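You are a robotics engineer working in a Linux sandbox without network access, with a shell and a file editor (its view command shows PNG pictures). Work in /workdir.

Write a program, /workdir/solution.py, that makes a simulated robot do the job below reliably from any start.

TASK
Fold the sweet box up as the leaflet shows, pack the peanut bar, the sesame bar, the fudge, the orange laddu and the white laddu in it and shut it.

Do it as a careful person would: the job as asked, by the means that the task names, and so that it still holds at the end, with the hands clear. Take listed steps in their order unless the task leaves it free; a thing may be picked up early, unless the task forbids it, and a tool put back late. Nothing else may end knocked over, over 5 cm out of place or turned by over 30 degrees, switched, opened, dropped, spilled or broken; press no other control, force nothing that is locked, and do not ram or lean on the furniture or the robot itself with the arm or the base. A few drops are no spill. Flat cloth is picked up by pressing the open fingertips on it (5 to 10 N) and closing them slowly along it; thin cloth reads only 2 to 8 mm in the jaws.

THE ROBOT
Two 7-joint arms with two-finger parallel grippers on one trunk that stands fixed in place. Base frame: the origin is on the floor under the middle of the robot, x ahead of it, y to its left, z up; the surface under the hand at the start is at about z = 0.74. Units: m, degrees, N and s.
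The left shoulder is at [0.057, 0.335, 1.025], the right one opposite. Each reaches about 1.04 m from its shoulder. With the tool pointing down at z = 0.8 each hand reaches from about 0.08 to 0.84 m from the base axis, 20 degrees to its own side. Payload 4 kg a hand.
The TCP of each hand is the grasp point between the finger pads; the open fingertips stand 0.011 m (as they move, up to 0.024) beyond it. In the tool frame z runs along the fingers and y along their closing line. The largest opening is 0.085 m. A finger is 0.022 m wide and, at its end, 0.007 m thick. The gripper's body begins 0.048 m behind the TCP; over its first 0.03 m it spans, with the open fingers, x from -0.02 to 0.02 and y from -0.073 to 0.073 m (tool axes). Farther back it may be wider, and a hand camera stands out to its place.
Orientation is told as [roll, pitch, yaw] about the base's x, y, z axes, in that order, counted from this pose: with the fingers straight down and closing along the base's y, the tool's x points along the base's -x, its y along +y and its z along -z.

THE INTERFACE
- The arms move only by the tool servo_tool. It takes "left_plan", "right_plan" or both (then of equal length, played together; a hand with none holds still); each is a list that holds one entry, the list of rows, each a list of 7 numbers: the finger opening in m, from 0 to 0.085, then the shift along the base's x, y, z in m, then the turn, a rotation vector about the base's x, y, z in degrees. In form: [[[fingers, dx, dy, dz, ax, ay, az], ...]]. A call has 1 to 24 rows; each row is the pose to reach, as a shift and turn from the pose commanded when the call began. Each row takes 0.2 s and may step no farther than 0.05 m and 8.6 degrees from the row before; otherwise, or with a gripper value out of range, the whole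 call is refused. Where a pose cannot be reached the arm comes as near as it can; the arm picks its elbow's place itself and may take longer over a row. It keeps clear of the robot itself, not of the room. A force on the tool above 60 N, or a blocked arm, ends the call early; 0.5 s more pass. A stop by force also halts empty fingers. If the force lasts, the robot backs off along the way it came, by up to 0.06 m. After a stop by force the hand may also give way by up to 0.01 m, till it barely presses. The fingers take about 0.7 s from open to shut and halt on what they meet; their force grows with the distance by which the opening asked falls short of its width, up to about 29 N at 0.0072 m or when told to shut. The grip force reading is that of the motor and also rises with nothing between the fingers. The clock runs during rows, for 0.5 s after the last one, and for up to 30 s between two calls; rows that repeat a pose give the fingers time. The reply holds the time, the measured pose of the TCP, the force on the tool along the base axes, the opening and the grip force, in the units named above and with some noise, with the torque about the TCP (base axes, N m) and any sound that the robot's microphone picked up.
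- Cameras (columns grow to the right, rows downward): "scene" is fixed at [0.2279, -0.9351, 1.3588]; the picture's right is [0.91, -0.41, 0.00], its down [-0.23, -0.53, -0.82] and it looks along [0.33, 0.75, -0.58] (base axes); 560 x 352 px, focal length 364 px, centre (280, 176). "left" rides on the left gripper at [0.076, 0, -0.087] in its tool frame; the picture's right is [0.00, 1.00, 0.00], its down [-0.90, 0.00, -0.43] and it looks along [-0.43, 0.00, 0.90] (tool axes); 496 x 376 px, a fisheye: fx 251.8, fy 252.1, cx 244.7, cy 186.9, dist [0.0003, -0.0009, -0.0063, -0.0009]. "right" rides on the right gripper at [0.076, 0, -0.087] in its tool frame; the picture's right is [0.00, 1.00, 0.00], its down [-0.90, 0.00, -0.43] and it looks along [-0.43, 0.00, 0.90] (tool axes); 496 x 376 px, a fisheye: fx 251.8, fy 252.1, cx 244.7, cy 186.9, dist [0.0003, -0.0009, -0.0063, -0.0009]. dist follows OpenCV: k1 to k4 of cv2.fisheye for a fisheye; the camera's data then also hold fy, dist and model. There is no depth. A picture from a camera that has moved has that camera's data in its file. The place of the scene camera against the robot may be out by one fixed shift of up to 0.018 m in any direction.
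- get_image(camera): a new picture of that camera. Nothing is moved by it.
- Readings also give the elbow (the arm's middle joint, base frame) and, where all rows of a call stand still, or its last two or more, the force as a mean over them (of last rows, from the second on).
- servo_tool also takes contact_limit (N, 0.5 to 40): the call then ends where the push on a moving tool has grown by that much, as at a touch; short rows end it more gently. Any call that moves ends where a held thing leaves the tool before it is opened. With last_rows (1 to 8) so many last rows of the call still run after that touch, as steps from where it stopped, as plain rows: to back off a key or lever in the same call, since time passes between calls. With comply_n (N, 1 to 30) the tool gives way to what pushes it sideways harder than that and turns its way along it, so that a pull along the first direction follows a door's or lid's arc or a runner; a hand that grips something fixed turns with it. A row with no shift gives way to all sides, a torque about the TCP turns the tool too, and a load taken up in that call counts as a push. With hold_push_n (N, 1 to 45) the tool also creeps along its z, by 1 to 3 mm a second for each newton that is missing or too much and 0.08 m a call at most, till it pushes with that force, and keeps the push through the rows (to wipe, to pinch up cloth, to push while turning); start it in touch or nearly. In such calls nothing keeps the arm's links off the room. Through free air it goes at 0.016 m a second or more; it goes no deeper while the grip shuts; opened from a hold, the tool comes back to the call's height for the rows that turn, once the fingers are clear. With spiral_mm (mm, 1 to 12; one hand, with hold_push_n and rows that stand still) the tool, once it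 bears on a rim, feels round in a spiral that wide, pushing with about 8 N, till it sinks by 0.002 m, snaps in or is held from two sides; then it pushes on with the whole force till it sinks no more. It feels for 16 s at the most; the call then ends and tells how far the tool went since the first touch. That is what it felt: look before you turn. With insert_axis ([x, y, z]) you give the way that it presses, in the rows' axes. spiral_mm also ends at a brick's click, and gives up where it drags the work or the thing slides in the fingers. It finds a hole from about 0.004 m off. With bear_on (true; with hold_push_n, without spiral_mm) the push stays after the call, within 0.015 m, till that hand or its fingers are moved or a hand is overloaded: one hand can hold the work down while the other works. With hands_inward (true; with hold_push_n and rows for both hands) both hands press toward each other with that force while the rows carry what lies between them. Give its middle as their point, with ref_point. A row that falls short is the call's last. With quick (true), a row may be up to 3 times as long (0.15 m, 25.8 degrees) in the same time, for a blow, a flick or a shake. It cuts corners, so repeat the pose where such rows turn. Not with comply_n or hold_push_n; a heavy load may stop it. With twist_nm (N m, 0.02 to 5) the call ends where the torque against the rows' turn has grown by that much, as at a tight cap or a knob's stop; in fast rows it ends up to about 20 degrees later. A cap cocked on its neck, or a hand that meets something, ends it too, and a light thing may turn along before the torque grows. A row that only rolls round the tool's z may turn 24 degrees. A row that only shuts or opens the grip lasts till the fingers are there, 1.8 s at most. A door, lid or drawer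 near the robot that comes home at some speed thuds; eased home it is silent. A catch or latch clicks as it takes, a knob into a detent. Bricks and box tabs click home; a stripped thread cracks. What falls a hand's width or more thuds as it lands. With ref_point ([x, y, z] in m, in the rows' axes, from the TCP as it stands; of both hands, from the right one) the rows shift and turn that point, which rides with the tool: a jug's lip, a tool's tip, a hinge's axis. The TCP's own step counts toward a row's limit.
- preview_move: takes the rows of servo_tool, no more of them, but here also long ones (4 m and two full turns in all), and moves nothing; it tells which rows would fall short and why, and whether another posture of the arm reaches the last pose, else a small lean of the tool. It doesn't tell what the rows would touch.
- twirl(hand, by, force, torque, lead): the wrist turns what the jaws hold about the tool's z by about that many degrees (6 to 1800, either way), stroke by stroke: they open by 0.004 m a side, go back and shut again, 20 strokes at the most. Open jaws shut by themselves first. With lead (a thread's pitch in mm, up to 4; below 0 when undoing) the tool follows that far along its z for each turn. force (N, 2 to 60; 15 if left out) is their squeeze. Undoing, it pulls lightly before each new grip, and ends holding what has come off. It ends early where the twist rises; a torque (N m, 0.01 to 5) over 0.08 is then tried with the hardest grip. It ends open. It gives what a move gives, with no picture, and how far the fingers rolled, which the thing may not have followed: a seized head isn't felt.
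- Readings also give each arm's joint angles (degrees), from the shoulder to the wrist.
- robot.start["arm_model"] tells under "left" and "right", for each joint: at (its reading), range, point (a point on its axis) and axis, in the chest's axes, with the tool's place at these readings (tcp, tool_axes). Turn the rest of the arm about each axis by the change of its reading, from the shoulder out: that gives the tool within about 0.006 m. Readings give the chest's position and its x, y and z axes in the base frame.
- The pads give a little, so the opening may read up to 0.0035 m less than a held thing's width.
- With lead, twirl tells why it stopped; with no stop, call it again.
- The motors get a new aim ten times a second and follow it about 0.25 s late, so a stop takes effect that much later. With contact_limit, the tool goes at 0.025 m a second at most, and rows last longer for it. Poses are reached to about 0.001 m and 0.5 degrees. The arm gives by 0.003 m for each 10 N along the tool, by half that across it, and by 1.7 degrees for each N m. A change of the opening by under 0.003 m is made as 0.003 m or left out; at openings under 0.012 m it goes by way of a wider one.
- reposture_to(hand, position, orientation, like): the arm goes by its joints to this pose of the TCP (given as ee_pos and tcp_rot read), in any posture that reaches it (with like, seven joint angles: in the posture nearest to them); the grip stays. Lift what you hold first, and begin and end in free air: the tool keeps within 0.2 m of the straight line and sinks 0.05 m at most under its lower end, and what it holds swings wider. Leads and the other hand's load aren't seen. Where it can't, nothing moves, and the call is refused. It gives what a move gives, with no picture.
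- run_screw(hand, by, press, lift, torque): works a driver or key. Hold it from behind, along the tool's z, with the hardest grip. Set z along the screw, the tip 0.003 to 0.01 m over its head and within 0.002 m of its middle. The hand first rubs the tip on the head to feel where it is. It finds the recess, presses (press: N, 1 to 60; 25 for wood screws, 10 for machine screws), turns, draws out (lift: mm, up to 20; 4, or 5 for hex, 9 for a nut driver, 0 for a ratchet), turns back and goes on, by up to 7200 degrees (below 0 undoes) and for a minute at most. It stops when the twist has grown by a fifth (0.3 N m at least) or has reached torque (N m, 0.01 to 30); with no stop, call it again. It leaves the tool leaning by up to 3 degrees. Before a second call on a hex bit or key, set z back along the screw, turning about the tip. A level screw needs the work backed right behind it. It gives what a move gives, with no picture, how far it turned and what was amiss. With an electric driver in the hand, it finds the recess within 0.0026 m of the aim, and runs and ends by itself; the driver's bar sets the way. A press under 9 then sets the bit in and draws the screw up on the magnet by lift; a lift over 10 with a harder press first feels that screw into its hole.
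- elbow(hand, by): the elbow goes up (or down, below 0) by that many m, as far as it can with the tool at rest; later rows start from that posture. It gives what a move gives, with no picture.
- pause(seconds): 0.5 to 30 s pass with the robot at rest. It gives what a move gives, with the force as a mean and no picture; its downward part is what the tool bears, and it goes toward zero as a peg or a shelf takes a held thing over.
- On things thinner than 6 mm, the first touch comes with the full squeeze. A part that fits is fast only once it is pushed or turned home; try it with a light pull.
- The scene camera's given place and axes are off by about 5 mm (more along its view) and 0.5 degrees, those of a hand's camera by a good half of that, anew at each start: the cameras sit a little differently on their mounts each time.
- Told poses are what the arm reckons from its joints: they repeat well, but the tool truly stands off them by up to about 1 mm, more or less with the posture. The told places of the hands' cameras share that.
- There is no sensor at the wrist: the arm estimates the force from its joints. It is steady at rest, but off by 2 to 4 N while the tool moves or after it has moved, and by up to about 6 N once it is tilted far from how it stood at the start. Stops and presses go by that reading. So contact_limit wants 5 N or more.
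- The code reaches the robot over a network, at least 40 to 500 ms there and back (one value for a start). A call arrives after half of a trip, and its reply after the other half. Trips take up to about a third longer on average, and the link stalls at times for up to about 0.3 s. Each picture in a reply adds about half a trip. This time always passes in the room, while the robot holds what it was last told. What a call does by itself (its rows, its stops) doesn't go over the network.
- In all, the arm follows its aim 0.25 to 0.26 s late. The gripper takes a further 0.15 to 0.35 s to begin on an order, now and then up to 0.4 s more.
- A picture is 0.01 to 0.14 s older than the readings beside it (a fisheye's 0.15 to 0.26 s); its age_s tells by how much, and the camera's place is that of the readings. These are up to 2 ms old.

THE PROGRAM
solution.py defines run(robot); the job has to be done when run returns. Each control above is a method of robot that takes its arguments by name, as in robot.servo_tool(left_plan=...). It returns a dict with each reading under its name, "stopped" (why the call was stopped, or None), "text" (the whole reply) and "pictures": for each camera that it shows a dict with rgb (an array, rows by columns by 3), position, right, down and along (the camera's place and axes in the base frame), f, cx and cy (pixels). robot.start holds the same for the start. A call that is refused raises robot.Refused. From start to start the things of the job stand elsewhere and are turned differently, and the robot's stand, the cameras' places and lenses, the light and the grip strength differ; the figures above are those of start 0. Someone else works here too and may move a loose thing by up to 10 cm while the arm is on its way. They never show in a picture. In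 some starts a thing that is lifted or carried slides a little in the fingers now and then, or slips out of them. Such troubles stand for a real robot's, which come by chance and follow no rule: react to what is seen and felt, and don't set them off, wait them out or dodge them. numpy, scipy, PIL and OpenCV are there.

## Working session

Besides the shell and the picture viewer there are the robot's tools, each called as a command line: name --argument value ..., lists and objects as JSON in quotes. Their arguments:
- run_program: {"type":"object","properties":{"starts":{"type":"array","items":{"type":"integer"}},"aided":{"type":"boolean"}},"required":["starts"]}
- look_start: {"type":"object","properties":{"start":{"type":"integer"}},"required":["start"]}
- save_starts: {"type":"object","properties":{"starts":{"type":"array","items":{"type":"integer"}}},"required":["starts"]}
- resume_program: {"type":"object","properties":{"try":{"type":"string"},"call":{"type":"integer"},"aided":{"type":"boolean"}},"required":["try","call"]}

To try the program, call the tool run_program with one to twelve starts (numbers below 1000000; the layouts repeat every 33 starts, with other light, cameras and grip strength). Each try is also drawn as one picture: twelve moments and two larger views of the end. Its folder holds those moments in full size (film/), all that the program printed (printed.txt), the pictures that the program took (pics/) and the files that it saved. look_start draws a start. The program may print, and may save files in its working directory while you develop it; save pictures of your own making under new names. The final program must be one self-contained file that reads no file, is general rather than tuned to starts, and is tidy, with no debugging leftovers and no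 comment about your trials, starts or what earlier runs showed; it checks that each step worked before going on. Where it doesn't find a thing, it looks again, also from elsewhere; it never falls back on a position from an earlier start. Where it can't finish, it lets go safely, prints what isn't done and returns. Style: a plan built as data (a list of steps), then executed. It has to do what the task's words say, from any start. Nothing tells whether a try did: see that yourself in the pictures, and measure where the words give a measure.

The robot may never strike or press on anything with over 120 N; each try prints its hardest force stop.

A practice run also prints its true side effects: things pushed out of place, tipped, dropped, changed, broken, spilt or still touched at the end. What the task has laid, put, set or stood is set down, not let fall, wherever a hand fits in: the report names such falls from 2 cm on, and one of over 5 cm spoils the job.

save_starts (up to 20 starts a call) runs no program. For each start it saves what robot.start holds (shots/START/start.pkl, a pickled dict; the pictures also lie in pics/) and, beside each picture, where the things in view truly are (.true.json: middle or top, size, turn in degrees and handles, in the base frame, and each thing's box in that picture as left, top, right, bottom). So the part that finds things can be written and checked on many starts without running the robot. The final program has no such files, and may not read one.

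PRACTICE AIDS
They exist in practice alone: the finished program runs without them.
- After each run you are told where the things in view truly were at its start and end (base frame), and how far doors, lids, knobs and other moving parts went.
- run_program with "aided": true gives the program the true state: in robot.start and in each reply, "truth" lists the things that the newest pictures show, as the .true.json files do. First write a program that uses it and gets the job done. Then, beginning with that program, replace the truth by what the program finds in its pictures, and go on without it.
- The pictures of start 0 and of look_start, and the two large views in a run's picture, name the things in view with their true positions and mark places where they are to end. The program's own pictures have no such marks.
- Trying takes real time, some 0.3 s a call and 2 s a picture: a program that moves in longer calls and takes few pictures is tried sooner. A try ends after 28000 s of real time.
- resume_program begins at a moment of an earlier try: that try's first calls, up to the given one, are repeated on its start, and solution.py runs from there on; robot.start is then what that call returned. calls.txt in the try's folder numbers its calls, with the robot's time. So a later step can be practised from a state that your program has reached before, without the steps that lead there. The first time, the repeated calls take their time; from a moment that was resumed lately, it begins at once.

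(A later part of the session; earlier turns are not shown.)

```bash
cd /workdir && python3 - <<'E'
import cv2,numpy as np
d='runs/084_start133/pics/'
ns=['340','342','349','351','353','376','400','424']
ims=[]
for n in ns:
    im=cv2.imread(d+n+'_left.png'); cv2.putText(im,n,(5,22),0,.7,(255,255,255),2); ims.append(im)
cv2.imwrite('tmp/m.png',np.vstack([np.hstack(ims[i:i+4]) for i in range(0,len(ims),4)]))
E
cat src/a_arms.py
```

```text
"""Folds the sweet box, packs the five sweets in it and shuts it.

Lengths are in mm and angles in degrees. The table frame is the robot's base
frame with z = 0 on the table top. The box frame has its origin under the
middle of the box's floor, y toward the front wall and the lid at -y.

A hand pose is (x, y, z, yaw, lean x, lean y, opening): the point between the
fingertips, the turn about the tool, and the way that the wrist leans.
"""
import itertools
import re
from collections import namedtuple
from contextlib import suppress

import cv2
import numpy as np
from scipy.optimize import least_squares
from scipy.spatial.transform import Rotation


class Trouble(Exception):
    """A step did not come off."""


def require(condition, complaint):
    if not condition:
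        raise Trouble(complaint)


def sin(angle):
    return np.sin(np.radians(angle))


def cos(angle):
    return np.cos(np.radians(angle))


def heading(angle):
    return np.array([cos(angle), sin(angle)])


def bearing(way):
    return np.degrees(np.arctan2(way[1], way[0]))


def wrap(angle, period=360):
    return (angle + period / 2) % period - period / 2


def turned(points, angle):
    return np.asarray(points, float) @ np.array([heading(angle), heading(angle + 90)])


def rotation(vector):
    return cv2.Rodrigues(np.radians(np.asarray(vector, float)))[0]


def sweep(first, last, step):
    return np.linspace(first, last, int(np.ceil(abs(last - first) / step)) + 1)


# ---------------------------------------------------------------- the arms

HANDS = ("left", "right")
TABLE_ORIGIN = np.array([0.0, 0.0, 740.0])
SHOULDER = {"left": np.array([60.0, 330.0, 285.0]), "right": np.array([60.0, -330.0, 285.0])}
UPPER_ARM, FOREARM, WRIST_TO_TCP = 421.0, 314.0, 310.0
WRIST_RANGE = (260.0, 718.0)
ELBOW_OUT = [-30, 36, -66, 84, 33, 80, 144]
TOOL_DOWN = np.diag([-1.0, 1.0, -1.0])
OPEN = 85.0
FINGER_HALF_WIDTH = 11.0
FINGER_THICKNESS = 6.5
ROW_SHIFT, ROW_TURN, ROWS_PER_CALL = 46.0, 8.3, 24
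MOST_GIVE = 24.0


def pose(x, y, z, yaw=0, lean=(0, 0), opening=0):
    return np.array([x, y, z, yaw, *lean, opening], float)


def shifted(q, x=0, y=0, z=0, opening=None):
    return np.r_[q[:3] + (x, y, z), q[3:6], q[6] if opening is None else opening]


def at_height(q, z):
    return shifted(q, z=z - q[2])


def tool_axes(q):
    return rotation((-q[5], q[4], 0)) @ rotation((0, 0, q[3])) @ TOOL_DOWN


def attitude(turn, about):
    """The yaw (near `about`) and the lean of a tool that is turned so from pointing down."""
    up = turn[:, 2]
    lean = up[:2] / max(np.hypot(*up[:2]), 1e-9) * np.degrees(np.arccos(min(up[2], 1)))
    level = rotation((lean[1], -lean[0], 0)) @ turn
    return about + wrap(bearing(level[:, 0]) - about), lean


def tip_length(opening):
    """How far the fingertips stand beyond the TCP; they swing on links."""
    return np.sqrt(57.5 ** 2 - (opening / 2 - 5.7) ** 2) - 33


def tcp_of(q):
    return q[:3] - tool_axes(q)[:, 2] * tip_length(q[6])


def wrist_of(hand, q):
    """The way from the shoulder to the wrist."""
    return tcp_of(q) - WRIST_TO_TCP * tool_axes(q)[:, 2] - SHOULDER[hand]


def stretch(hand, q):
    return np.linalg.norm(wrist_of(hand, q))


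def corner(side, other_side, opposite):
    """The angle between two sides of a triangle."""
    cosine = (side ** 2 + other_side ** 2 - opposite ** 2) / (2 * side * other_side)
    return np.degrees(np.arccos(np.clip(cosine, -1, 1)))


def wrist_bend(hand, q):
    """The least angle between forearm and tool, wherever the elbow is. A straight wrist may spin round."""
    span = stretch(hand, q)
    return np.degrees(np.arccos(tool_axes(q)[:, 2] @ wrist_of(hand, q) / span)) - corner(FOREARM, span, UPPER_ARM)


def shoulder_bend(hand, q):
    """The least angle of the upper arm from upright, wherever the elbow is. An upright one may spin round."""
    span = stretch(hand, q)
    return np.degrees(np.arccos(wrist_of(hand, q)[2] / span)) - corner(UPPER_ARM, span, FOREARM)


def first_in_reach(hand, poses):
    """The first of the poses that the hand reaches with ease, or else the last."""
    return next((q for q in poses if stretch(hand, q) < WRIST_RANGE[1] - 10), poses[-1])


def at_arms_length(x, distance):
    """The y at which a point at this x lies so far to the right of the left shoulder."""
    return SHOULDER["left"][1] - np.sqrt(distance ** 2 - (x - SHOULDER["left"][0]) ** 2)


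def can_lift(hand, q):
    """Whether the hand reaches a pose and above it, with the last joint well within its range."""
    return (all(WRIST_RANGE[0] < stretch(hand, shifted(q, z=z)) < WRIST_RANGE[1] for z in (0, 70))
            and abs(abs(q[3] - bearing(q[:3] - SHOULDER[hand])) - 155) < 147)


def hand_balls(q):
    """Balls that cover the fingers, the camera and the wrist: their centres and radii."""
    half = q[6] / 2
    balls = [(0, 0, *ball) for ball in ((100, 38), (140, 45), (190, 47), (240, 47), (290, 50), (335, 60))]
    for x, y, back, radius in ((0, half + 3, 8, 12), (0, half + 3, 28, 12), (0, half + 16, 52, 16),
                               (0, 30 + 0.66 * half, 75, 18), (0, 45, 100, 20), (80, 25, 115, 28)):
        balls += [(x, y, back, radius), (x, -y, back, radius)]
    balls = np.array(balls)
    return balls[:, :3] * (1, 1, -1) @ tool_axes(q).T + q[:3], balls[:, 3]


def gap_between(left, right):
    (a, a_radii), (b, b_radii) = hand_balls(left), hand_balls(right)
    return np.min(np.linalg.norm(a[:, None] - b, axis=2) - a_radii[:, None] - b_radii)


class Arms:
    """Moves the hands through poses of the table frame."""

    def __init__(self, robot):
        self.robot = robot
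        self.reading = robot.start
        self.aim = {hand: self.measured(hand) for hand in HANDS}
        self.clicks = 0

    def get_ready(self):
        """Brings both arms into a posture that leaves their joints room for the whole job."""
        for hand, y in zip(HANDS, (0.25, -0.25)):
            for position in ([0.5, y, 1.02], [0.58, y, 1.08], [0.48, 1.4 * y, 1.1]):
                with suppress(self.robot.Refused):
                    self.reading = self.robot.reposture_to(hand=hand, position=position, orientation=[0, 0, 0],
                                                           like=ELBOW_OUT)
                    break
            self.aim[hand] = self.measured(hand)

    def is_twisted(self):
        """Whether a shoulder, an elbow or a wrist has swung over to its other side."""
        strayed = np.abs(np.subtract([self.reading[hand + "_joint angles"] for hand in HANDS], ELBOW_OUT))
        return np.any(strayed[:, [1, 2, 4, 5]] > (66, 120, 120, 80))

    def measured(self, hand, opening=None):
        reading = self.reading
        if opening is None:
            opening = min(OPEN, 1000 * reading[hand + "_width"])
        turn = Rotation.from_euler("xyz", reading[hand + "_tcp_rot"], degrees=True).as_matrix()
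        about = (reading[hand + "_joint angles"][6] - 135) * (1 if hand == "right" else -1)
        tcp = 1000 * np.array(reading[hand + "_ee_pos"]) - TABLE_ORIGIN
        return pose(*(tcp - turn[:, 2] * tip_length(opening)), *attitude(turn, about), opening)

    def settle(self, hand):
        """Takes up, in free air, an error that a stop under load has left in the aim."""
        goal = self.aim[hand]
        for at_rest in (False, True):
            here = self.measured(hand, goal[6])
            if np.linalg.norm((here - goal)[:3]) > 2.2:
                self.aim[hand] = here if at_rest else goal
                self.move({hand: [goal] * 2})

    def force(self, hand):
        return np.array(self.reading[hand + "_contact_force"])

    def grip_force(self, hand):
        return self.reading[hand + "_gripper_force"]

    def rows(self, paths, step):
        """Cuts the paths, which are played side by side, into rows short enough."""
        rows = [{hand: self.aim[hand] for hand in paths}]
        for i in range(max(map(len, paths.values()))):
            legs = {hand: (rows[-1][hand], path[min(i, len(path) - 1)]) for hand, path in paths.items()}
            count = max(max(np.linalg.norm((b - a)[:3]) / step,
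                            np.linalg.norm(tcp_of(b) - tcp_of(a)) / ROW_SHIFT,
                            (abs(b[3] - a[3]) + np.linalg.norm((b - a)[4:6])) / ROW_TURN)
                        for a, b in legs.values())
            count = max(1, int(np.ceil(count - 1e-6)))
            rows += [{hand: a + (b - a) * (k + 1) / count for hand, (a, b) in legs.items()}
                     for k in range(count)]
        return rows[1:]

    def move(self, paths, step=42, **options):
        """Plays the paths, at most `step` a row. Returns why it was stopped, or None."""
        rows = self.rows(paths, step)
        while rows:
            batch, before = rows[:ROWS_PER_CALL], dict(self.aim)
            plans = {hand + "_plan": [[self.servo_row(hand, row[hand]) for row in batch]] for hand in batch[0]}
            self.reading = self.robot.servo_tool(**plans, **options)
            self.aim.update(batch[-1])
            text, stopped = self.reading["text"], self.reading["stopped"]
            self.clicks += sum(line.count("click") for line in text.splitlines() if "heard" in line)
            if not stopped and "out of reach" not in text:
                rows = rows[ROWS_PER_CALL:]
                continue
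            for hand in HANDS if stopped else paths:
                self.aim[hand] = self.measured(hand, self.aim[hand][6])
            row = re.search(r"stopped in row (\d+)", text)
            if "left the tool" not in text:
                return str(stopped or "out of reach")
            # Card that gives way between the fingers counts as a lost load too: go on, and let the cameras tell.
            rows = [{**before, **rest} for rest in rows[min(int(row[1]) if row else len(batch), len(rows) - 1):]]
        return None

    def servo_row(self, hand, q):
        start = self.aim[hand]
        turn = Rotation.from_matrix(tool_axes(q) @ tool_axes(start).T).as_rotvec(degrees=True)
        return np.r_[np.clip(q[6], 0, OPEN) / 1000, (tcp_of(q) - tcp_of(start)) / 1000, turn].tolist()
```

View /workdir/tmp/m.png

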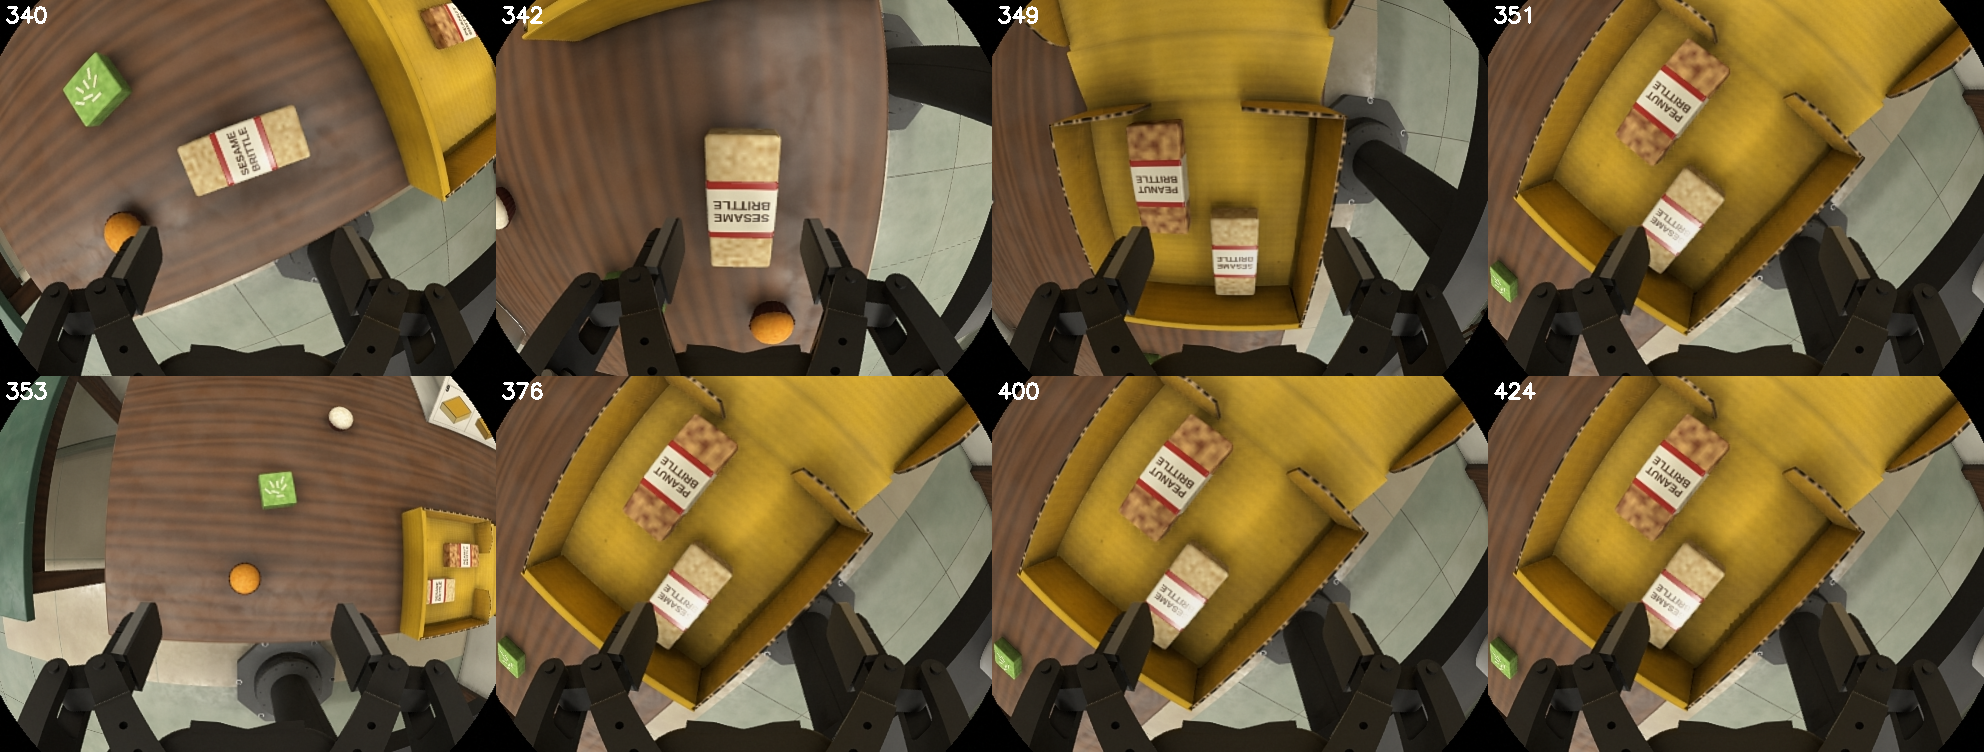

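```bash
cd /workdir && cat mk.py src/dev.py; cat h8.py; grep -n "SQUEEZE\|squeeze" tmp/solution_075.py
```

```text
#!/usr/bin/env python3
# mk.py final | mk.py [stop=N] [att=N] [res=RUN:STEP] [hook=file]
import sys,glob,pickle,base64,zlib,py_compile
s=''.join(open(f).read() for f in sorted(glob.glob('/workdir/src/?_*.py')))
open('/workdir/core.py','w').write(s)
if sys.argv[1:]!=['final']:
    o=dict(a.split('=') for a in sys.argv[1:]); st=''
    if 'res' in o:
        r,i=o['res'].split(':'); d=glob.glob(f'/workdir/runs/{r}')[0]; b=pickle.load(open(d+'/states.pkl','rb'))[int(i)]
        st=base64.b64encode(zlib.compress(b)).decode(); print('resume',d.split('/')[-1],'call',pickle.loads(b)['n'])
    s+=open('/workdir/src/dev.py').read()+f"STOP={o.get('stop',99)}\nSTATE={st!r}\n"+(f"ATTEMPTS={o['att']}\n" if 'att' in o else '')+(open(o['hook']).read() if 'hook' in o else '')
open('/workdir/solution.py','w').write(s); py_compile.compile('/workdir/solution.py',doraise=True)


# ======================= development harness (not part of the final file)
import pickle,base64,zlib,sys,time,traceback
TN={'front wall':'front wall','wall top':'wall top','inner wall':'inner wall','back wall':'back wall','lid':'lid','flap':'lid flap'}
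for e_,t_ in (('near','right'),('far','left')): TN.update({e_+' side':t_+' side',e_+' front ear':t_+' front ear',e_+' back ear':t_+' back ear',e_+' wing':t_+' lid wing'})
def ab(n): return {'far wing':'fwi','near wing':'nwi'}.get(n) or ''.join(w[0] for w in n.split())
def trueplace(T):
    K={'front wall':(0,96.6),'back wall':(0,-96.6),'left side':(91.5,0),'right side':(-91.5,0)}; A=[];B=[]
    for t in T:
        if t['name']=='sweet box': A.append((0,0)); B.append(t['centre'][:2])
        elif t['name'][10:] in K: A.append(K[t['name'][10:]]); B.append(t['pivot'][:2])
    if len(A)<2: return None
    a=np.array(A)@[1,1j]; b=np.array(B)@[1,1j]*1000; r=np.sum((b-b.mean())*np.conj(a-a.mean())); r/=abs(r); o=b.mean()-r*a.mean()
    return np.array([o.real,o.imag,np.degrees(np.angle(r))])
Bench.felt=lambda j,h:np.r_[turned(j.arms.force(h)[:2],-j.box.place[2]),j.arms.force(h)[2]]
class Spy:
    def __init__(s,robot): s.r=robot; s.start=robot.start; s.Refused=robot.Refused; s.n=0; s.tp=np.zeros(3); s.A={}; np.set_printoptions(suppress=True); s.log=open('log.txt','w'); s.jl=open('joints.txt','w'); s.pics=[]; s.last=robot.start; s.job=None
    def p(s,*a): print(*a,file=s.log,flush=True)
    def servo_tool(s,**k):
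        r=s.last=s.r.servo_tool(**k); s.n+=1; j=s.job; j.arms.reading=r
        f=sys._getframe(1)
        while f.f_code.co_name in ('move','go','travel','over','feel_along'): f=f.f_back
        print(s.n,f.f_code.co_name,*[f"{h[0]} {np.round(r[h+'_joint angles']).astype(int).tolist()} {np.round(j.arms.measured(h)[:6]).astype(int).tolist()}" for h in HANDS if h+'_plan' in k],file=s.jl,flush=True)
        o=f"  {s.n} {f.f_code.co_name}:{f.f_lineno-f.f_code.co_firstlineno} t{r['t']:.0f}"
        for h in HANDS:
            if h+'_plan' in k: q=j.tip(h); o+=f" {h[0].upper()}{q[0]:.0f},{q[1]:.0f},{q[2]:.0f}"+(f" w{q[6]:.1f} g{j.arms.grip_force(h):.0f}" if (j.arms.grip_force(h)>1 and q[6]>.3 and f.f_code.co_name!='carry') or f.f_code.co_name=='close_on' else '')
            F=j.felt(h)
            if np.abs(F).max()>2.5: o+=f" f{h[0]}("+' '.join(f'{x:.0f}' for x in F)+')'
            J=np.array(r[h+'_joint angles']); lim=np.abs(J-(0,0,0,73.5,0,0,0))>np.array([175,126,175,71.5,175,117,175])-4
            if h+'_plan' in k and (lim.any() or J[5]<8 or J[1]<8): s.p(f'!J {s.n}',h,*J.round().astype(int))
        A={t['name'][10:]:t['now'] for t in r.get('truth') or [] if 'now' in t}
        for n in CREASES:
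            if abs(A.get(TN[n],s.A.get(n,0))-s.A.get(n,0))>2.5: s.A[n]=A[TN[n]]; o+=f" *{ab(n)}{s.A[n]:.0f}"
        tp=trueplace(r.get('truth') or [])
        if tp is not None and np.any(np.abs(tp-s.tp)>(2.5,2.5,1.5)): o+=' *box'+','.join(f'{x:.0f}' for x in tp-j.box.place); s.tp=tp
        s.p(o)
        for l in r['text'].split('\n'):
            if not l.startswith(('t:','left_','right_','chest','stops so')) and 'joints allow' not in l: s.p(f'!! {s.n}',l[:170])
        return r
    def reposture_to(s,**k):
        r=s.last=s.r.reposture_to(**k); s.n+=1; s.p('!! reposture',r[k['hand']+'_joint angles'],r['stopped']); return r
    def get_image(s,camera):
        r=s.last=s.r.get_image(camera=camera); s.n+=1; j=s.job
        s.pics.append(dict(n=s.n,hand=camera,pic=r['pictures'][camera],truth=r.get('truth'),place=j.box.place.copy(),angle=dict(j.box.angle),step=s.step)); return r
def run(robot):
    spy=Spy(robot); job=spy.job=Job(spy); first=0; states={}
    HOLDS=[None,LEFT_ON_FLOOR,RIGHT_ON_FLOOR,LEFT_ON_LID,LEFT_IN_TRAY]
    if STATE:
        S=pickle.loads(zlib.decompress(base64.b64decode(STATE))); spy.n=S.pop('n'); w=S.pop('what'); first=[p.what for p in PLAN].index(w)
        job.box.place=S.pop('place'); job.box.angle=S.pop('angle'); job.arms.aim=S.pop('aim'); job.arms.clicks=S.pop('clicks'); job.holding=HOLDS[S.pop('hold')]; job.__dict__.update(S)
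    fit=Box.fit
    def logfit(b,views,reach,doubt,errors=None):
        r=fit(b,views,reach,doubt,errors)
        if reach[-1]<=3:
            T=spy.last.get('truth') or []; tp=trueplace(T); A={t['name'][10:]:t['now'] for t in T if 'now' in t}
            o=f" V{spy.n} {b.match:.2f} at {b.place.round(1)}"+(f" err {(b.place-tp).round(1)}" if tp is not None else '')
            for n in CREASES:
                a=b.angle[n]; t=A.get(TN[n])
                if n not in ("wall top","inner wall") and (abs(a-shown.get(n,0))>5 or (t is not None and abs(a-t)>5)): o+=f" {ab(n)}={a:.0f}"+(f"/{t:.0f}" if t is not None else ''); shown[n]=a
            spy.p(re.sub(' +',' ',o))
            if errors: spy.p(' V cal',*[e.round(1).tolist() for e in errors.values()])
        return r
    rows0=Arms.rows
    def rows(a,paths,step):
        R=rows0(a,paths,step)
        if sys._getframe(1).f_code.co_name=='move':
            g=min(gap_between(**{**a.aim,**r}) for r in R)
            if g<0: spy.p(f'!G {spy.n+1} gap {g:.0f}')
        return R
    Arms.rows=rows
    shown={}; Box.fit=logfit
    so=sort_out
    def logsort(found):
        P=so(found); T={t['name']:t for t in spy.last.get('truth') or []}; o=f' S{spy.n}'
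        for sc,n,p in found:
            if P.get(n) is p and sc!=1: o+=f" {n.split()[0]} {sc:.2f} "+(f"e{(p[:2]-np.array(T[n]['centre'][:2])*1000).round().tolist()}" if n in T else str(p.round().tolist()))
        spy.p(o.replace('.0,',',').replace('.0]',']')); return P
    globals()['sort_out']=logsort
    si=sightings
    def logsight(view,name,c,r):
        S=si(view,name,c,r)
        if r<20: spy.p(f' A{spy.n}',*[f'{sc:.2f} {(p-c)[:2].round()}' for sc,_,p in S[:1]])
        return S
    globals()['sightings']=logsight
    globals()['print']=lambda *a,**k:(__builtins__['print'] if isinstance(__builtins__,dict) else __builtins__.print)(*(a if k else ('XX',spy.n)+a+(() if sys.exc_info()[0] in (Trouble,None) else (traceback.format_exc()[-600:],))),**(k or dict(file=spy.log,flush=True)))
    lg=job.let_go
    def let_go(): spy.get_image('scene'); return lg() if ATTEMPTS>1 else None
    job.let_go=let_go
    try:
        for i,step in list(enumerate(PLAN))[first:]:
            S={k:v for k,v in job.__dict__.items() if k not in ('robot','arms','box','holding','let_go')}
            S.update(n=spy.n,what=step.what,place=job.box.place,angle=job.box.angle,aim=job.arms.aim,clicks=job.arms.clicks,hold=[h is job.holding for h in HOLDS].index(True))
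            states[i]=pickle.dumps(S); spy.step=i
            spy.p(f"== {i} {step.what} (call {spy.n}, t {job.arms.reading['t']:.0f})"+(f" edge {job.table_edge} work {job.work_place}" if i==2 else ''))
            if i==STOP: HOOK(job,spy); break
            if not carry_out(job,step): spy.p('XX FAILED'); break
        else: spy.p(f"== DONE t {job.arms.reading['t']:.0f}")
    except Exception: spy.p('XX',traceback.format_exc()[-900:])
    finally:
        pickle.dump(states,open('states.pkl','wb')); pickle.dump(dict(pics=spy.pics,gain=job.gain,errors=job.errors),open('out.pkl','wb'))
def HOOK(job,spy): pass
def TR(job,spy,tag=''):
    T=spy.last.get('truth') or []; tp=trueplace(T); A={t['name'][10:]:t['now'] for t in T if 'now' in t}
    spy.p(' T',tag,(tp-job.box.place).round(1) if tp is not None else '',*[f"{ab(n)}={A[TN[n]]:.0f}" for n in CREASES if abs(A.get(TN[n],0))>0.9]); return {n:A[TN[n]] for n in CREASES if TN[n] in A},tp
_move=Arms.move; _done=set()
def _faulty(a,paths,step=42,**o):
    f=sys._getframe(1)
    if f.f_code.co_name=='carry' and step==35:
        name=f.f_locals['name']; job=f.f_locals['self']; key=(name,job.locked)
        if key not in _done:
            _done.add(key); seed=int(abs(job.robot.start['left_ee_pos'][0])*1e4)
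            share=(0,0.3,0,0.9,0.15)[(seed+len(_done))%5]; P=paths['left']; k=1+int(share*(len(P)-3))
            job.robot.p('XX staged drop',name,share,k,len(P))
            paths={'left':P[:k]+[shifted(P[k-1],opening=P[0][6]+8)]*3+P[k:]}
    return _move(a,paths,step,**o)
Arms.move=_faulty
636:SQUEEZES = {"bar": (1.0, 1.1, 1.2, 1.3, 1.5, 1.9, 2.3, 2.7, 3.1, 3.5, 4.0),
1188:        """Rolls the inner wall over, squeezes it to its slots and presses it down until both tabs have clicked."""
1196:        self.go(3, left=[astride_front(*squeeze) for squeeze in ((85, 11, 26), (88, 12, 18), (91, 13, 10))])
1576:        for squeeze in SQUEEZES[sweet.shape]:
1577:            opening = sweet.width - squeeze - sway / 25
```

```bash
cd /workdir && cat src/e_job.py
```

```text
# ----------------------------------------------------------------- the job

TRAVEL_Z, OVER_LID_Z = 90, 170
LID_RESTS = [{"back wall": 47.0, "lid": 15.0}, {"back wall": 87.0, "lid": 87.0}]
MAP_XS, MAP_YS = np.arange(250.0, 950.0, 4), np.arange(-650.0, 520.0, 4)


class Bench:
    """The hands and eyes at the table: moving, looking and holding the box down."""

    def __init__(self, robot):
        self.robot = robot
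        self.arms = Arms(robot)
        self.box = Box()
        self.gain = {}
        self.errors = {hand: np.zeros(8) for hand in HANDS}
        self.holding = None
        self.table_edge = None
        self.work_place = None
        self.locked = False

    def move(self, step=42, **paths):
        """Moves the hands through poses of the table frame."""
        stopped = self.arms.move(paths, step)
        require(not stopped, f"a move was stopped: {stopped}")

    def go(self, step=42, **paths):
        """Moves the hands through poses of the box frame."""
        self.move(step, **{hand: [self.box.to_table(q) for q in path] for hand, path in paths.items()})

    def feel_along(self, hand, path, limit):
        """Moves a hand slowly through poses of the box frame. Returns whether it met no such force."""
        return not self.arms.move({hand: [self.box.to_table(q) for q in path]}, 10, contact_limit=limit)

    def travel(self, height=TRAVEL_Z, **goals):
        """Takes the hands up, across and down to poses of the table frame, round each other if need be."""
        if self.holding and self.holding.hand in goals:
            self.holding = None
        aim = self.arms.aim
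        enough = min(25, gap_between(**aim), gap_between(**{**aim, **goals})) - 3
        routes = []
        for aside in (0, 60, 120, 200):
            paths = {}
            for hand, goal in goals.items():
                up, down = (at_height(q, max(q[2], height)) for q in (aim[hand], goal))
                detour = [shifted(q, y=aside * np.sign(SHOULDER[hand][1])) for q in (up, down) if aside]
                paths[hand] = [up, *detour, down, goal, goal]
            routes.append((min(gap_between(**{**aim, **row}) for row in self.arms.rows(paths, 20)), paths))
            if routes[-1][0] >= enough:
                break
        self.move(**max(routes, key=lambda route: route[0])[1])
        for hand in goals:
            self.arms.settle(hand)

    def over(self, height=TRAVEL_Z, **goals):
        """Takes the hands up, across and down to poses of the box frame."""
        self.travel(height, **{hand: self.box.to_table(q) for hand, q in goals.items()})

    def eased(self, hand, q, bend):
        """A pose of the box frame, with only so much of its lean as leaves the wrist bent so far."""
        poses = [pose(*q[:4], q[4:6] * share, q[6]) for share in sweep(1, 0, 0.04)]
        return next((q for q in poses if wrist_bend(hand, self.box.to_table(q)) > bend), poses[-1])

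    def tip(self, hand):
        return self.box.from_table(self.arms.measured(hand))

    def picture(self, hand):
        return self.robot.get_image(camera=hand)["pictures"][hand]

    def view(self, hand):
        return View(hand, self.picture(hand), self.gain[hand], self.errors[hand])

    def look(self, *hands, unknown=None):
        """Measures the box anew; `unknown` gives the ranges of the creases that may have changed."""
        box = self.box.seen_in([self.view(hand) for hand in hands], unknown or {})
        unmoved = np.all(np.abs(box.place - self.box.place) < (6, 6, 3))
        require(box.match > (0.28 if unmoved else 0.42), "the box isn't where it was")
        self.box = box

    def is_shutting(self):
        return bool(self.box.angle["back wall"] > 35)

    def look_around(self):
        """Looks for the box where it was and all over the table. Returns whether it is found."""
        views = [self.view(hand) for hand in HANDS]
        unknown = {name: (0, 96) for name, angle in self.box.angle.items()
                   if angle and "ear" not in name.split() and not (self.locked and name in HELD_BY_TABS)}
        guesses = [Box(self.box.place, {**self.box.angle, **lid}) for lid in [{}] + LID_RESTS * self.is_shutting()]
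        starts = guesses + [guess.sought_in(views, 60) for guess in guesses]
        box = max((start.seen_in(views, unknown) for start in starts), key=lambda box: box.match)
        if box.match > 0.5:
            self.box = box
        return self.box is box

    def find_box(self):
        """Looks for the box from above, and from other places if it isn't seen."""
        x, y = min(self.box.place[0], 600), self.box.place[1]
        more = 130 * self.is_shutting()
        for height, aside in ((290, 0), (290, 70), (370, -70)):
            self.travel(TRAVEL_Z + 1.5 * more,
                        left=looking_at("left", x - 40, max(y + 130, -100) + aside, height + more),
                        right=looking_at("right", x - 40, min(y - 170, -200) + aside, height + more))
            if self.look_around():
                return
        raise Trouble("the box isn't to be seen")

    def hold(self, hold, height=TRAVEL_Z, **others):
        """Presses the box down with one hand; the other one goes to its pose meanwhile."""
        hand = hold.hand
        if self.holding is hold:
            self.over(height, **others)
        else:
            touch = self.eased(hand, hold.pose, 16)
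            self.over(height, **{hand: shifted(touch, z=9)}, **others)
            self.go(8, **{hand: [shifted(touch, z=-hold.force / 1.5)]})
        for _ in range(2):
            excess = self.arms.force(hand) - (0, 0, hold.force)
            if np.linalg.norm(excess) < 3.5:
                break
            aim, tip = self.arms.aim[hand], self.arms.measured(hand)
            give = aim[:3] + np.clip(excess / 1.6, -12, 12) - tip[:3]
            give *= min(1, MOST_GIVE / np.linalg.norm(give))
            self.move(5, **{hand: [np.r_[tip[:3] + give, aim[3:]]]})
        require(self.arms.force(hand)[2] > 12 and self.tip(hand)[2] < hold.pose[2] + 5, "the box isn't held down")
        self.holding = hold

    def let_go(self):
        """Opens the fingers, widely where card springs up between them, and draws both hands up and away."""
        self.holding = None
        paths = {}
        for hand in HANDS:
            q = self.arms.measured(hand)
            q[6] = min(q[6] + (16 if self.locked or q[6] < 2 else 60), OPEN)
            away = shifted(q, *(-80 * tool_axes(q)[:, 2]))
            paths[hand] = [q] * 4 + [away if q[2] < 260 and shoulder_bend(hand, away) > 8 else q]
        self.arms.move(paths, 15)


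class Folder(Bench):
    """The steps that fold and shut the box."""

    def prise(self, name):
        """Starts the fold of a flat panel: one hand tips the box up and backs it, the other takes the rim."""
        edge, out = EDGES[name], PANELS[name].out
        hand, helper, stroke = edge.hand, edge.hold.hand, edge.prop.stroke
        prop = edge.prop._replace(pose=self.eased(helper, edge.prop.pose, 22 + 2 * edge.prop.tilt))

        def pads(spots):
            return [pad_at(name, (edge.length - inward, z), lean, stroke.opening) for inward, z, lean in spots]

        def pinch(share, push=0, opening=0):
            q = on_wall(prop, self.box.angle[prop.wall] - share * prop.tilt, opening)
            return shifted(q, *(push * out), share * prop.lift)

        loose = pinch(0, opening=40)
        self.over(**{hand: pads(stroke.wait)[0], helper: shifted(loose, z=60)})
        self.look(*HANDS)
        self.go(25, **{helper: [loose] * 2 + [pinch(0)] * 3})
        require(1 < self.tip(helper)[6] < 12, f"the {prop.wall} isn't between the fingers")
        if prop.lift < 0:
            self.box.place = np.array([self.table_edge + 52, self.box.place[1], 0])
        self.go(18, **{helper: [pinch(0), pinch(1)], hand: pads(stroke.wait)})
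        self.go(20, **{hand: pads(stroke.enter)})
        self.box.angle[name] = 20.0
        self.go(16, **{hand: pads(stroke.bend), helper: [pinch(1, 9), pinch(1, 9), pinch(0, 9)]})
        self.go(16, **{hand: pads(stroke.leave), helper: [pinch(0)]})
        self.box.place = np.array([self.work_place[0], self.box.place[1], 0])
        release = [pinch(0)] * 2 + [loose] * 4 + [shifted(loose, z=60)] * 2
        self.go(18, **{hand: pads(stroke.leave[-1:]), helper: release})
        self.look(*HANDS, unknown={name: (0, 60)})

    def fold_up(self, name, fold):
        """Turns a panel up to this angle with the other hand holding the box, and lets it spring back."""
        edge, out = EDGES[name], PANELS[name].out
        if edge.prop and edge.length * sin(self.box.angle[name]) < 8:
            self.prise(name)
        hand, above = edge.hand, pad_at(name, (edge.length + 12, 70), 4)
        self.hold(edge.hold, **{hand: above})
        self.look(*HANDS)
        if edge.length * sin(self.box.angle[name]) < 6:
            rim = self.box.to_table(pad_at(name, (edge.length, 0), 0, 0))
            require(rim[0] < self.table_edge - 17, f"the finger doesn't get under the {name}")
        path = [pad_behind(name, a) for a in sweep(min(self.box.angle[name] - 3, 70), 90, 15)]
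        self.go(25, **{hand: [shifted(path[0], *(26 * out), z) for z in (50, 0)]})
        self.go(edge.length / 2, **{hand: [path[0]] + path})
        if fold > 90:
            self.box.angle[name] = 85.0
            self.look(*HANDS, unknown={name: (-21, 96)})
            require(self.box.angle[name] > 45, f"the {name} slipped off the finger")
            self.go(edge.length / 5, **{hand: [pad_behind(name, a) for a in sweep(90, fold, 11)]})
        goal, onward, extra = pad_behind(name, fold), np.r_[-out * sin(fold), cos(fold)], 0
        for _ in range(3 if fold > 150 else 0):
            short = (goal - self.tip(hand))[:3] @ onward
            if short < 2 or extra >= MOST_GIVE:
                break
            extra = min(extra + 2 * short, MOST_GIVE)
            self.go(6, **{hand: [shifted(goal, *(extra * onward))]})
        back = [pad_behind(name, a) for a in sweep(fold, rest_angle(fold) - 15, 20)]
        self.go(16, **{hand: back + [shifted(back[-1], *(12 * out), 10)]})
        self.go(**{hand: [shifted(back[-1], *(12 * out), 55)] * 2})
        self.box.angle[name] = rest_angle(fold)

    def raise_panel(self, name, fold, least):
        """Folds a panel so far over that it stays up at `least` degrees."""
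        for extra in (0, 6):
            self.fold_up(name, fold + extra)
            self.look(*HANDS, unknown={name: (0, 105), **{ear: (-66, 30) for ear in family(name)[1:]}})
            if self.box.angle[name] >= least:
                return
        raise Trouble(f"the {name} doesn't stay up")

    def turn_ear(self, name, hold, yaw, lean, fold, least):
        """Sweeps an ear inward, so far that it stays at `least` degrees."""
        hand = "left" if hold.hand == "right" else "right"
        path = [behind_ear(name, a, yaw, lean) for a in sweep(-60, fold, 15)]
        self.hold(hold, **{hand: at_height(path[0], TRAVEL_Z)})
        self.look(*HANDS)
        self.go(25, **{hand: [at_height(path[0], 70), path[0]]})
        self.go(14, **{hand: path[1:]})
        back = [behind_ear(name, a, yaw, lean) for a in sweep(fold, rest_angle(fold) - 20, 25)]
        self.go(25, **{hand: back[1:] + [at_height(back[-1], TRAVEL_Z)] * 2})
        self.box.angle[name] = rest_angle(fold)
        self.look(*HANDS, unknown={name: (-66, 105)})
        require(self.box.angle[name] >= least, f"the {name} doesn't stay in")

    def raise_front(self):
        self.prise("front wall")
        require(self.box.angle["front wall"] > 25, "the front wall stays flat")

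    def roll_over(self):
        """Stands the front wall up and rolls the inner wall over the ears, which get time to slip out of its way."""
        half_rolled = self.box.angle["wall top"] + self.box.angle["inner wall"] > 45
        if half_rolled:
            path = [shifted(backing_front(54, 71, 42), y=short) for short in (50, 35, -5)]
        else:
            path = [rolling(a, 0) for a in sweep(max(self.box.angle["front wall"] - 14, 18), 90, 10)]
        self.hold(RIGHT_ON_FLOOR, left=shifted(path[0], y=25, z=50))
        self.look(*HANDS)
        self.go(20, left=[shifted(path[0], y=12)] + path)
        if not half_rolled:
            self.go(7, left=[rolling(90, a) for a in sweep(0, 90, 15)] + [rolling(90, 90)] * 3)
        self.box.angle.update({"front wall": 48.0, "wall top": 35.0, "inner wall": 55.0})
        self.go(4, left=[backing_front(56, 42, 22)] + [backing_front(56, 23, 15)] * 5
                + [backing_front(64, 15, 5)] * 3 + [backing_front(75, 16, 0)] * 2)

    def roll_in(self):
        """Rolls the inner wall over, squeezes it to its slots and presses it down until both tabs have clicked."""
        if self.box.angle["front wall"] < 75:
            self.arms.clicks = 0
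            self.roll_over()
        else:
            self.hold(RIGHT_ON_FLOOR, left=astride_front(88, 70, 44))
            self.look(*HANDS)
            self.go(12, left=[astride_front(88, 12, 44)])
        self.go(3, left=[astride_front(*squeeze) for squeeze in ((85, 11, 26), (88, 12, 18), (91, 13, 10))])
        for z in (14, 17, 20):
            self.go(3, left=[astride_front(93.5, z, 0)] * 6)
            if self.tip("left")[6] < 10.2:
                break
        require(7.5 < self.tip("left")[6] < 11, "the inner wall didn't reach its slots")
        on_top = pose(-62, 90.5, 56, 0, (-12, -7))
        self.over(75, right=shifted(on_top, z=14))
        for deeper, opening in ((7, 0), (13, 7), (19, 7), (7, 0), (21, 8), (21, 13), (21, 0)):
            if self.arms.clicks < 2:
                self.go(5, left=[astride_front(93.5, 8, opening)], right=[shifted(on_top, z=-deeper)] * 5)
        self.over(right=pose(-30, -60, 110, -45, (7, -10)))
        self.go(25, left=[astride_front(93.5, 14, 32)] * 4 + [astride_front(93.5, TRAVEL_Z, 32)])
        self.check_tabs()

    def check_tabs(self):
        """The tabs hold if they were heard and the front wall stays up by itself."""
        self.box.angle.update(HELD_BY_TABS)
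        self.look(*HANDS, unknown={"front wall": (30, 93)})
        require(self.arms.clicks and self.box.angle["front wall"] > 72, "the tabs don't hold")
        self.box.angle.update(HELD_BY_TABS)
        self.locked = True

    def seat_tabs(self):
        """Presses the front wall's top level, which drives the tabs all the way in."""
        touch = pose(0, 90, 55, -90, (0, -14))
        self.over(left=eye_over(-40, 260, 200, 160, 15), right=shifted(touch, z=30))
        self.look(*HANDS)
        self.go(5, right=[shifted(touch, z=-20)] * 5)
        self.go(15, right=[shifted(touch, z=50)])
        self.check_tabs()

    def raise_back(self):
        """Swings the back wall upright by the wing that hangs over the table's edge, and lets it spring back."""
        self.hold(LEFT_IN_TRAY, OVER_LID_Z, right=shifted(under_wing(-120, 0), y=-70, z=58))
        self.look(*HANDS, unknown={"back wall": (0, 45)})
        x = min(-120, self.table_edge - self.box.place[0] - 22)
        self.go(20, right=[shifted(under_wing(x, 0), y=-12)] * 2 + [under_wing(x, a) for a in sweep(0, 103, 5)])
        self.go(25, right=[under_wing(x, a) for a in sweep(103, 15, 6)] + [shifted(under_wing(x, 15), y=-70, z=50)] * 2)
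        self.box.angle["back wall"] = 29.0
        self.look(*HANDS, unknown={"back wall": (0, 45)})
        require(self.lid_slope() > 15, "the back wall stays flat")

    def rest_lid(self):
        """Lays the lid on the table, which backs it while its wings and flap are creased."""
        touch = pose(0, -200, -3, -180, (0, -10))
        self.hold(LEFT_IN_TRAY, OVER_LID_Z, right=at_height(touch, TRAVEL_Z))
        self.go(15, right=[touch] * 6 + [at_height(touch, TRAVEL_Z)] * 2)
        self.box.angle.update({"back wall": 0.0, "lid": 0.0})
        self.look(*HANDS, unknown={"back wall": (0, 45)})
        require(self.lid_slope() < 6, "the lid doesn't rest on the table")

    def lift_lid(self):
        """Takes the flap and swings the back wall upright again, so that the lid stays off the table."""
        self.hold(LEFT_IN_TRAY, right=on_flap(0, 55, -60, 45))
        self.look(*HANDS, unknown={"back wall": (0, 45), "flap": (15, 90)})
        back, flap = max(self.box.angle["back wall"], 0), self.box.angle["flap"] + 6
        self.go(25, right=[on_flap(back, flap, depth, 40) for depth in (-30, 17)] + [on_flap(back, flap, 18, 0)] * 3)
        require(1.5 < self.tip("right")[6] < 6, "the flap isn't between the fingers")
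        self.go(25, right=[on_flap(a, np.interp(a, (0, 90), (flap, 42)), 18, 0) for a in sweep(back, 96, 6)])
        self.go(25, right=[on_flap(a, 45, 18, 0) for a in sweep(90, 42, 6)])
        self.go(right=[on_flap(42, 45, 18, 45)] * 4 + [on_flap(42, 45, -30, 45)] * 2)
        self.box.angle["back wall"] = 24.0
        self.look(*HANDS, unknown={"back wall": (0, 60), "lid": (-12, 30), "flap": (15, 90)})
        require(self.lid_slope() > 15, "the back wall has sunk back to the table")

    def lid_slope(self):
        """How steeply the open lid's end stands over the back wall's foot."""
        y, z = along_lid(self.box.angle["back wall"], self.box.angle["lid"], LID_LENGTH)
        return np.degrees(np.arctan2(z, -WALL_Y - y))

    def gape(self):
        return 180 - self.box.angle["back wall"] - self.box.angle["lid"]

    def swing_lid(self):
        """Swings the open lid over, until the right hand holds it astride with the back wall."""
        slope = self.lid_slope()
        under = behind_lid(slope, 0, 165, 60, gap=16)
        self.go(right=[shifted(under, y=-70, z=20), under])
        self.box.angle.update({"back wall": 90.0, "lid": 43.0})
        rising = [behind_lid(a, 0, np.interp(a, (40, 90), (165, 140)), np.interp(a, (40, 90), (60, 55)),
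                             gap=np.interp(a, (slope, slope + 20), (10, 0))) for a in sweep(slope, 90, 6)]
        self.go(25, right=rising + [behind_lid(90, a, 140, 55) for a in (8, 16, 24, 30)])
        self.go(12, right=[behind_lid(90, 30 + 10 * k, 140 - 55 * k, 55, min(1, 1.5 * k) * OPEN)
                           for k in sweep(0.1, 1, 0.1)] + [astride_lid(45)] * 2)
        self.look("left")
        require(self.feel_along("right", [astride_lid(gape) for gape in sweep(45, 24, 5)], 18),
                "a wing has caught on the tray")

    def tuck_flap(self):
        """Bends the flap in with the left fingers as a fence while the lid comes down. Returns whether it is inside."""
        self.go(10, right=[astride_lid(24)])
        self.go(left=[pose(0, 160, 70, 90, (0, 40), 40), before_flap(160, 105), before_flap(135, 105)])
        self.box.angle.update({"back wall": 90.0, "lid": 65.0})
        self.look("left", unknown={"lid": (45, 90), "flap": (15, 90)})
        self.go(8, left=[before_flap(116, 103), before_flap(103, 88), before_flap(91, 74, 5)])
        self.go(6, left=[before_flap(84, 58.5, 12)], right=[astride_lid(19)])
        self.go(6, right=[astride_lid(gape) for gape in (15, 12, 9)])
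        self.go(10, left=[before_flap(115, 59, 12), before_flap(125, 105), before_flap(125, 105)])
        self.box.angle.update({"lid": 82.0, "flap": 95.0})
        self.look("left", unknown={"lid": (60, 93), "flap": (15, 99)})
        return self.box.angle["flap"] > 67 and self.gape() < 13

    def shut_lid(self):
        """Brings the lid over against the left hand as a stop, tucks the flap in and presses it home."""
        stop = self.eased("left", pose(0, 107, 38, 90, (0, 45), 60), 13)
        self.over(200, left=shifted(stop, y=40, z=120), right=pose(0, -420, 200, -180, (0, -25)))
        self.go(left=[shifted(stop, y=25, z=40)])
        self.look(*HANDS)
        self.go(left=[shifted(stop, y=10), stop])
        if self.gape() > 45:
            self.swing_lid()
        else:
            self.go(25, right=[shifted(astride_lid(45), y=-50, z=45), astride_lid(45)])
        require(any(self.tuck_flap() for _ in range(3)), "the flap isn't inside")
        self.go(left=[before_flap(73, 100, 6)], right=[astride_lid(7)])
        require(self.feel_along("left", [before_flap(73, 52, 6)], 14), "the lid doesn't go down")
        self.go(20, left=[before_flap(73, 100, 6)], right=[shifted(astride_lid(7), y=-30, z=45)])
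        self.over(left=eye_over(0, 130, 250, 180), right=eye_over(30, -190, 250, -180, 12))
        self.box.angle.update({"lid": 90.0, "flap": 90.0})
        self.look(*HANDS, unknown={"lid": (45, 93)})
        require(self.gape() < 4, "the lid has come up again")
```

```bash
cd /workdir && cat > solution.py <<'E'
def run(robot):
    print(robot.start["text"])
    import numpy as np
    w=robot.start["left_width"]
    for i in range(3):
        r=robot.pause(seconds=1); print(r["left_width"],r["left_gripper_force"],r["left_contact_force"])
    raise SystemExit("diagnosis only")
E
```

```text
(no output)
```

resume_program --try "084_start133" --call 302 --aided true

```text
start 133: the program crashed; ended at 528 s after 3 calls; force stops 0; side effects: none; picture: runs/085_start133/film.png
truly, at the start (base frame, m): sweet box middle [0.596, -0.326, 0.741], turned 172.0 degrees; peanut bar middle [0.62, 0.061, 0.75], turned 104.0 degrees; sweet box inside top [0.596, -0.328, 0.743], turned 172.0 degrees; sesame bar middle [0.528, 0.067, 0.75], turned -9.0 degrees; fudge middle [0.634, 0.146, 0.751], turned 8.0 degrees; orange laddu middle [0.517, 0.189, 0.756], turned -37.0 degrees; white laddu middle [0.756, 0.044, 0.756], turned -58.0 degrees; sweet box right side middle [0.48, -0.31, 0.741], turned to 0.0 degrees (shut 90.0, open 0.0); sweet box right front ear middle [0.496, -0.189, 0.741], turned to -0.0 degrees (shut 90.0, open 0.0); sweet box right back ear middle [0.463, -0.431, 0.741], turned to 0.0 degrees (shut 90.0, open 0.0); sweet box front wall middle [0.612, -0.205, 0.741], turned to -0.0 degrees (shut 90.0, open 0.0); sweet box back wall middle [0.579, -0.447, 0.741], turned to -0.0 degrees (shut 90.0, open 0.0); sweet box wall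 top middle [0.616, -0.177, 0.741], turned to -0.0 degrees (shut 90.0, open 0.0); sweet box inner wall middle [0.62, -0.148, 0.741], turned to 0.0 degrees (shut 90.0, open 0.0); sweet box right lid wing middle [0.457, -0.552, 0.741], turned to 0.0 degrees (shut 90.0, open 0.0); sweet box left side middle [0.712, -0.342, 0.741], turned to 0.0 degrees (shut 90.0, open 0.0)
truly, at the end (base frame, m): sweet box middle [0.522, -0.153, 0.741], turned -180.0 degrees; peanut bar middle [0.55, -0.19, 0.753], turned 0.0 degrees; sweet box inside top [0.522, -0.154, 0.743], turned -180.0 degrees; sesame bar middle [0.527, 0.067, 0.75], turned -8.0 degrees; fudge middle [0.634, 0.146, 0.751], turned 8.0 degrees; orange laddu middle [0.517, 0.189, 0.756], turned -37.0 degrees; white laddu middle [0.756, 0.044, 0.756], turned -58.0 degrees; sweet box front wall middle [0.522, -0.056, 0.767], turned to 89.5 degrees (shut 90.0, open 0.0); sweet box lid flap middle [0.522, -0.463, 0.87], turned to 43.6 degrees (shut 90.0, open 0.0); sweet box wall top middle [0.522, -0.059, 0.792], turned to 93.3 degrees (shut 90.0, open 0.0); sweet box inner wall middle [0.522, -0.063, 0.767], turned to 85.9 degrees (shut 90.0, open 0.0); sweet box left front ear middle [0.584, -0.059, 0.767], turned to 89.6 degrees (shut 90.0, open 0.0); sweet box right front ear middle [0.459, -0.059, 0.767], turned to 89.6 degrees (shut 90.0, open 0.0); sweet box lid middle [0.522, -0.376, 0.808], turned to 0.9 degrees (shut 90.0, open 0.0); sweet box right lid wing middle [0.436, -0.369, 0.827], turned to 93.1 degrees (shut 90.0, open 0.0); sweet box left lid wing middle [0.609, -0.369, 0.827], turned to 89.8 degrees (shut 90.0, open 0.0)
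truly, parts that move: sweet box right side turns from 90 (shut) to 0 (open) degrees: 0 at the start, 0 to 161.6 on the way, 89.7 at the end; sweet box right front ear turns from 90 (shut) to 0 (open) degrees: -0 at the start, -78.9 to 133.2 on the way, 89.6 at the end; sweet box right back ear turns from 90 (shut) to 0 (open) degrees: 0 at the start, -78.9 to 172 on the way, 89.6 at the end; sweet box front wall turns from 90 (shut) to 0 (open) degrees: -0 at the start, -0 to 91.6 on the way, 89.5 at the end; sweet box back wall turns from 90 (shut) to 0 (open) degrees: -0 at the start, -1 to 27 on the way, 27 at the end; sweet box wall top turns from 90 (shut) to 0 (open) degrees: -0 at the start, -0 to 96.8 on the way, 93.3 at the end; sweet box inner wall turns from 90 (shut) to 0 (open) degrees: 0 at the start, 0 to 109.7 on the way, 85.9 at the end; sweet box right lid wing turns from 90 (shut) to 0 (open) degrees: 0 at the start, 0 to 172 on the way, 93.1 at the end
t: 522.7
left_ee_pos: [0.5265, 0.066, 0.7691]
left_tcp_rot: [0.1, 0.1, 82.0]
left_contact_force: [-0.9, -0.1, 1.9]
left_mean force: [-1.15, 0.1, 1.49]
left_moment: [0.07, -0.21, 0.11]
left_width: 0.0396
left_gripper_force: 1.4
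left_joint angles: [14.6, 52.1, -26.0, 86.2, 27.4, 48.2, 47.7]
left_elbow: [0.3812, 0.2529, 1.286]
right_ee_pos: [0.5206, -0.4307, 0.9915]
right_tcp_rot: [0.1, -0.3, 179.8]
right_contact_force: [0.4, -1.7, -0.6]
right_mean force: [0.48, -1.54, -0.72]
right_moment: [0.23, 0.06, -0.06]
right_width: 0.0448
right_gripper_force: 0.0
right_joint angles: [-16.1, 25.1, -5.7, 84.6, 2.8, 70.6, 9.9]
right_elbow: [0.2289, -0.3849, 1.406]
left joints allow a turn about the tool's z of: [150.0, -290.0]
chest position: [-0.0, 0.0001, 1.0249]
chest axes: [[1.0, 0.0, 0.0], [0.0, 1.0, 0.0], [0.0, 0.0, 1.0]]
0.0384 16.1 [-1.1, 0.5, 0.5]
0.0392 0.1 [-1.2, 0.5, 0.6]
0.0392 0.1 [-1.3, 0.5, 0.6]
diagnosis only
```

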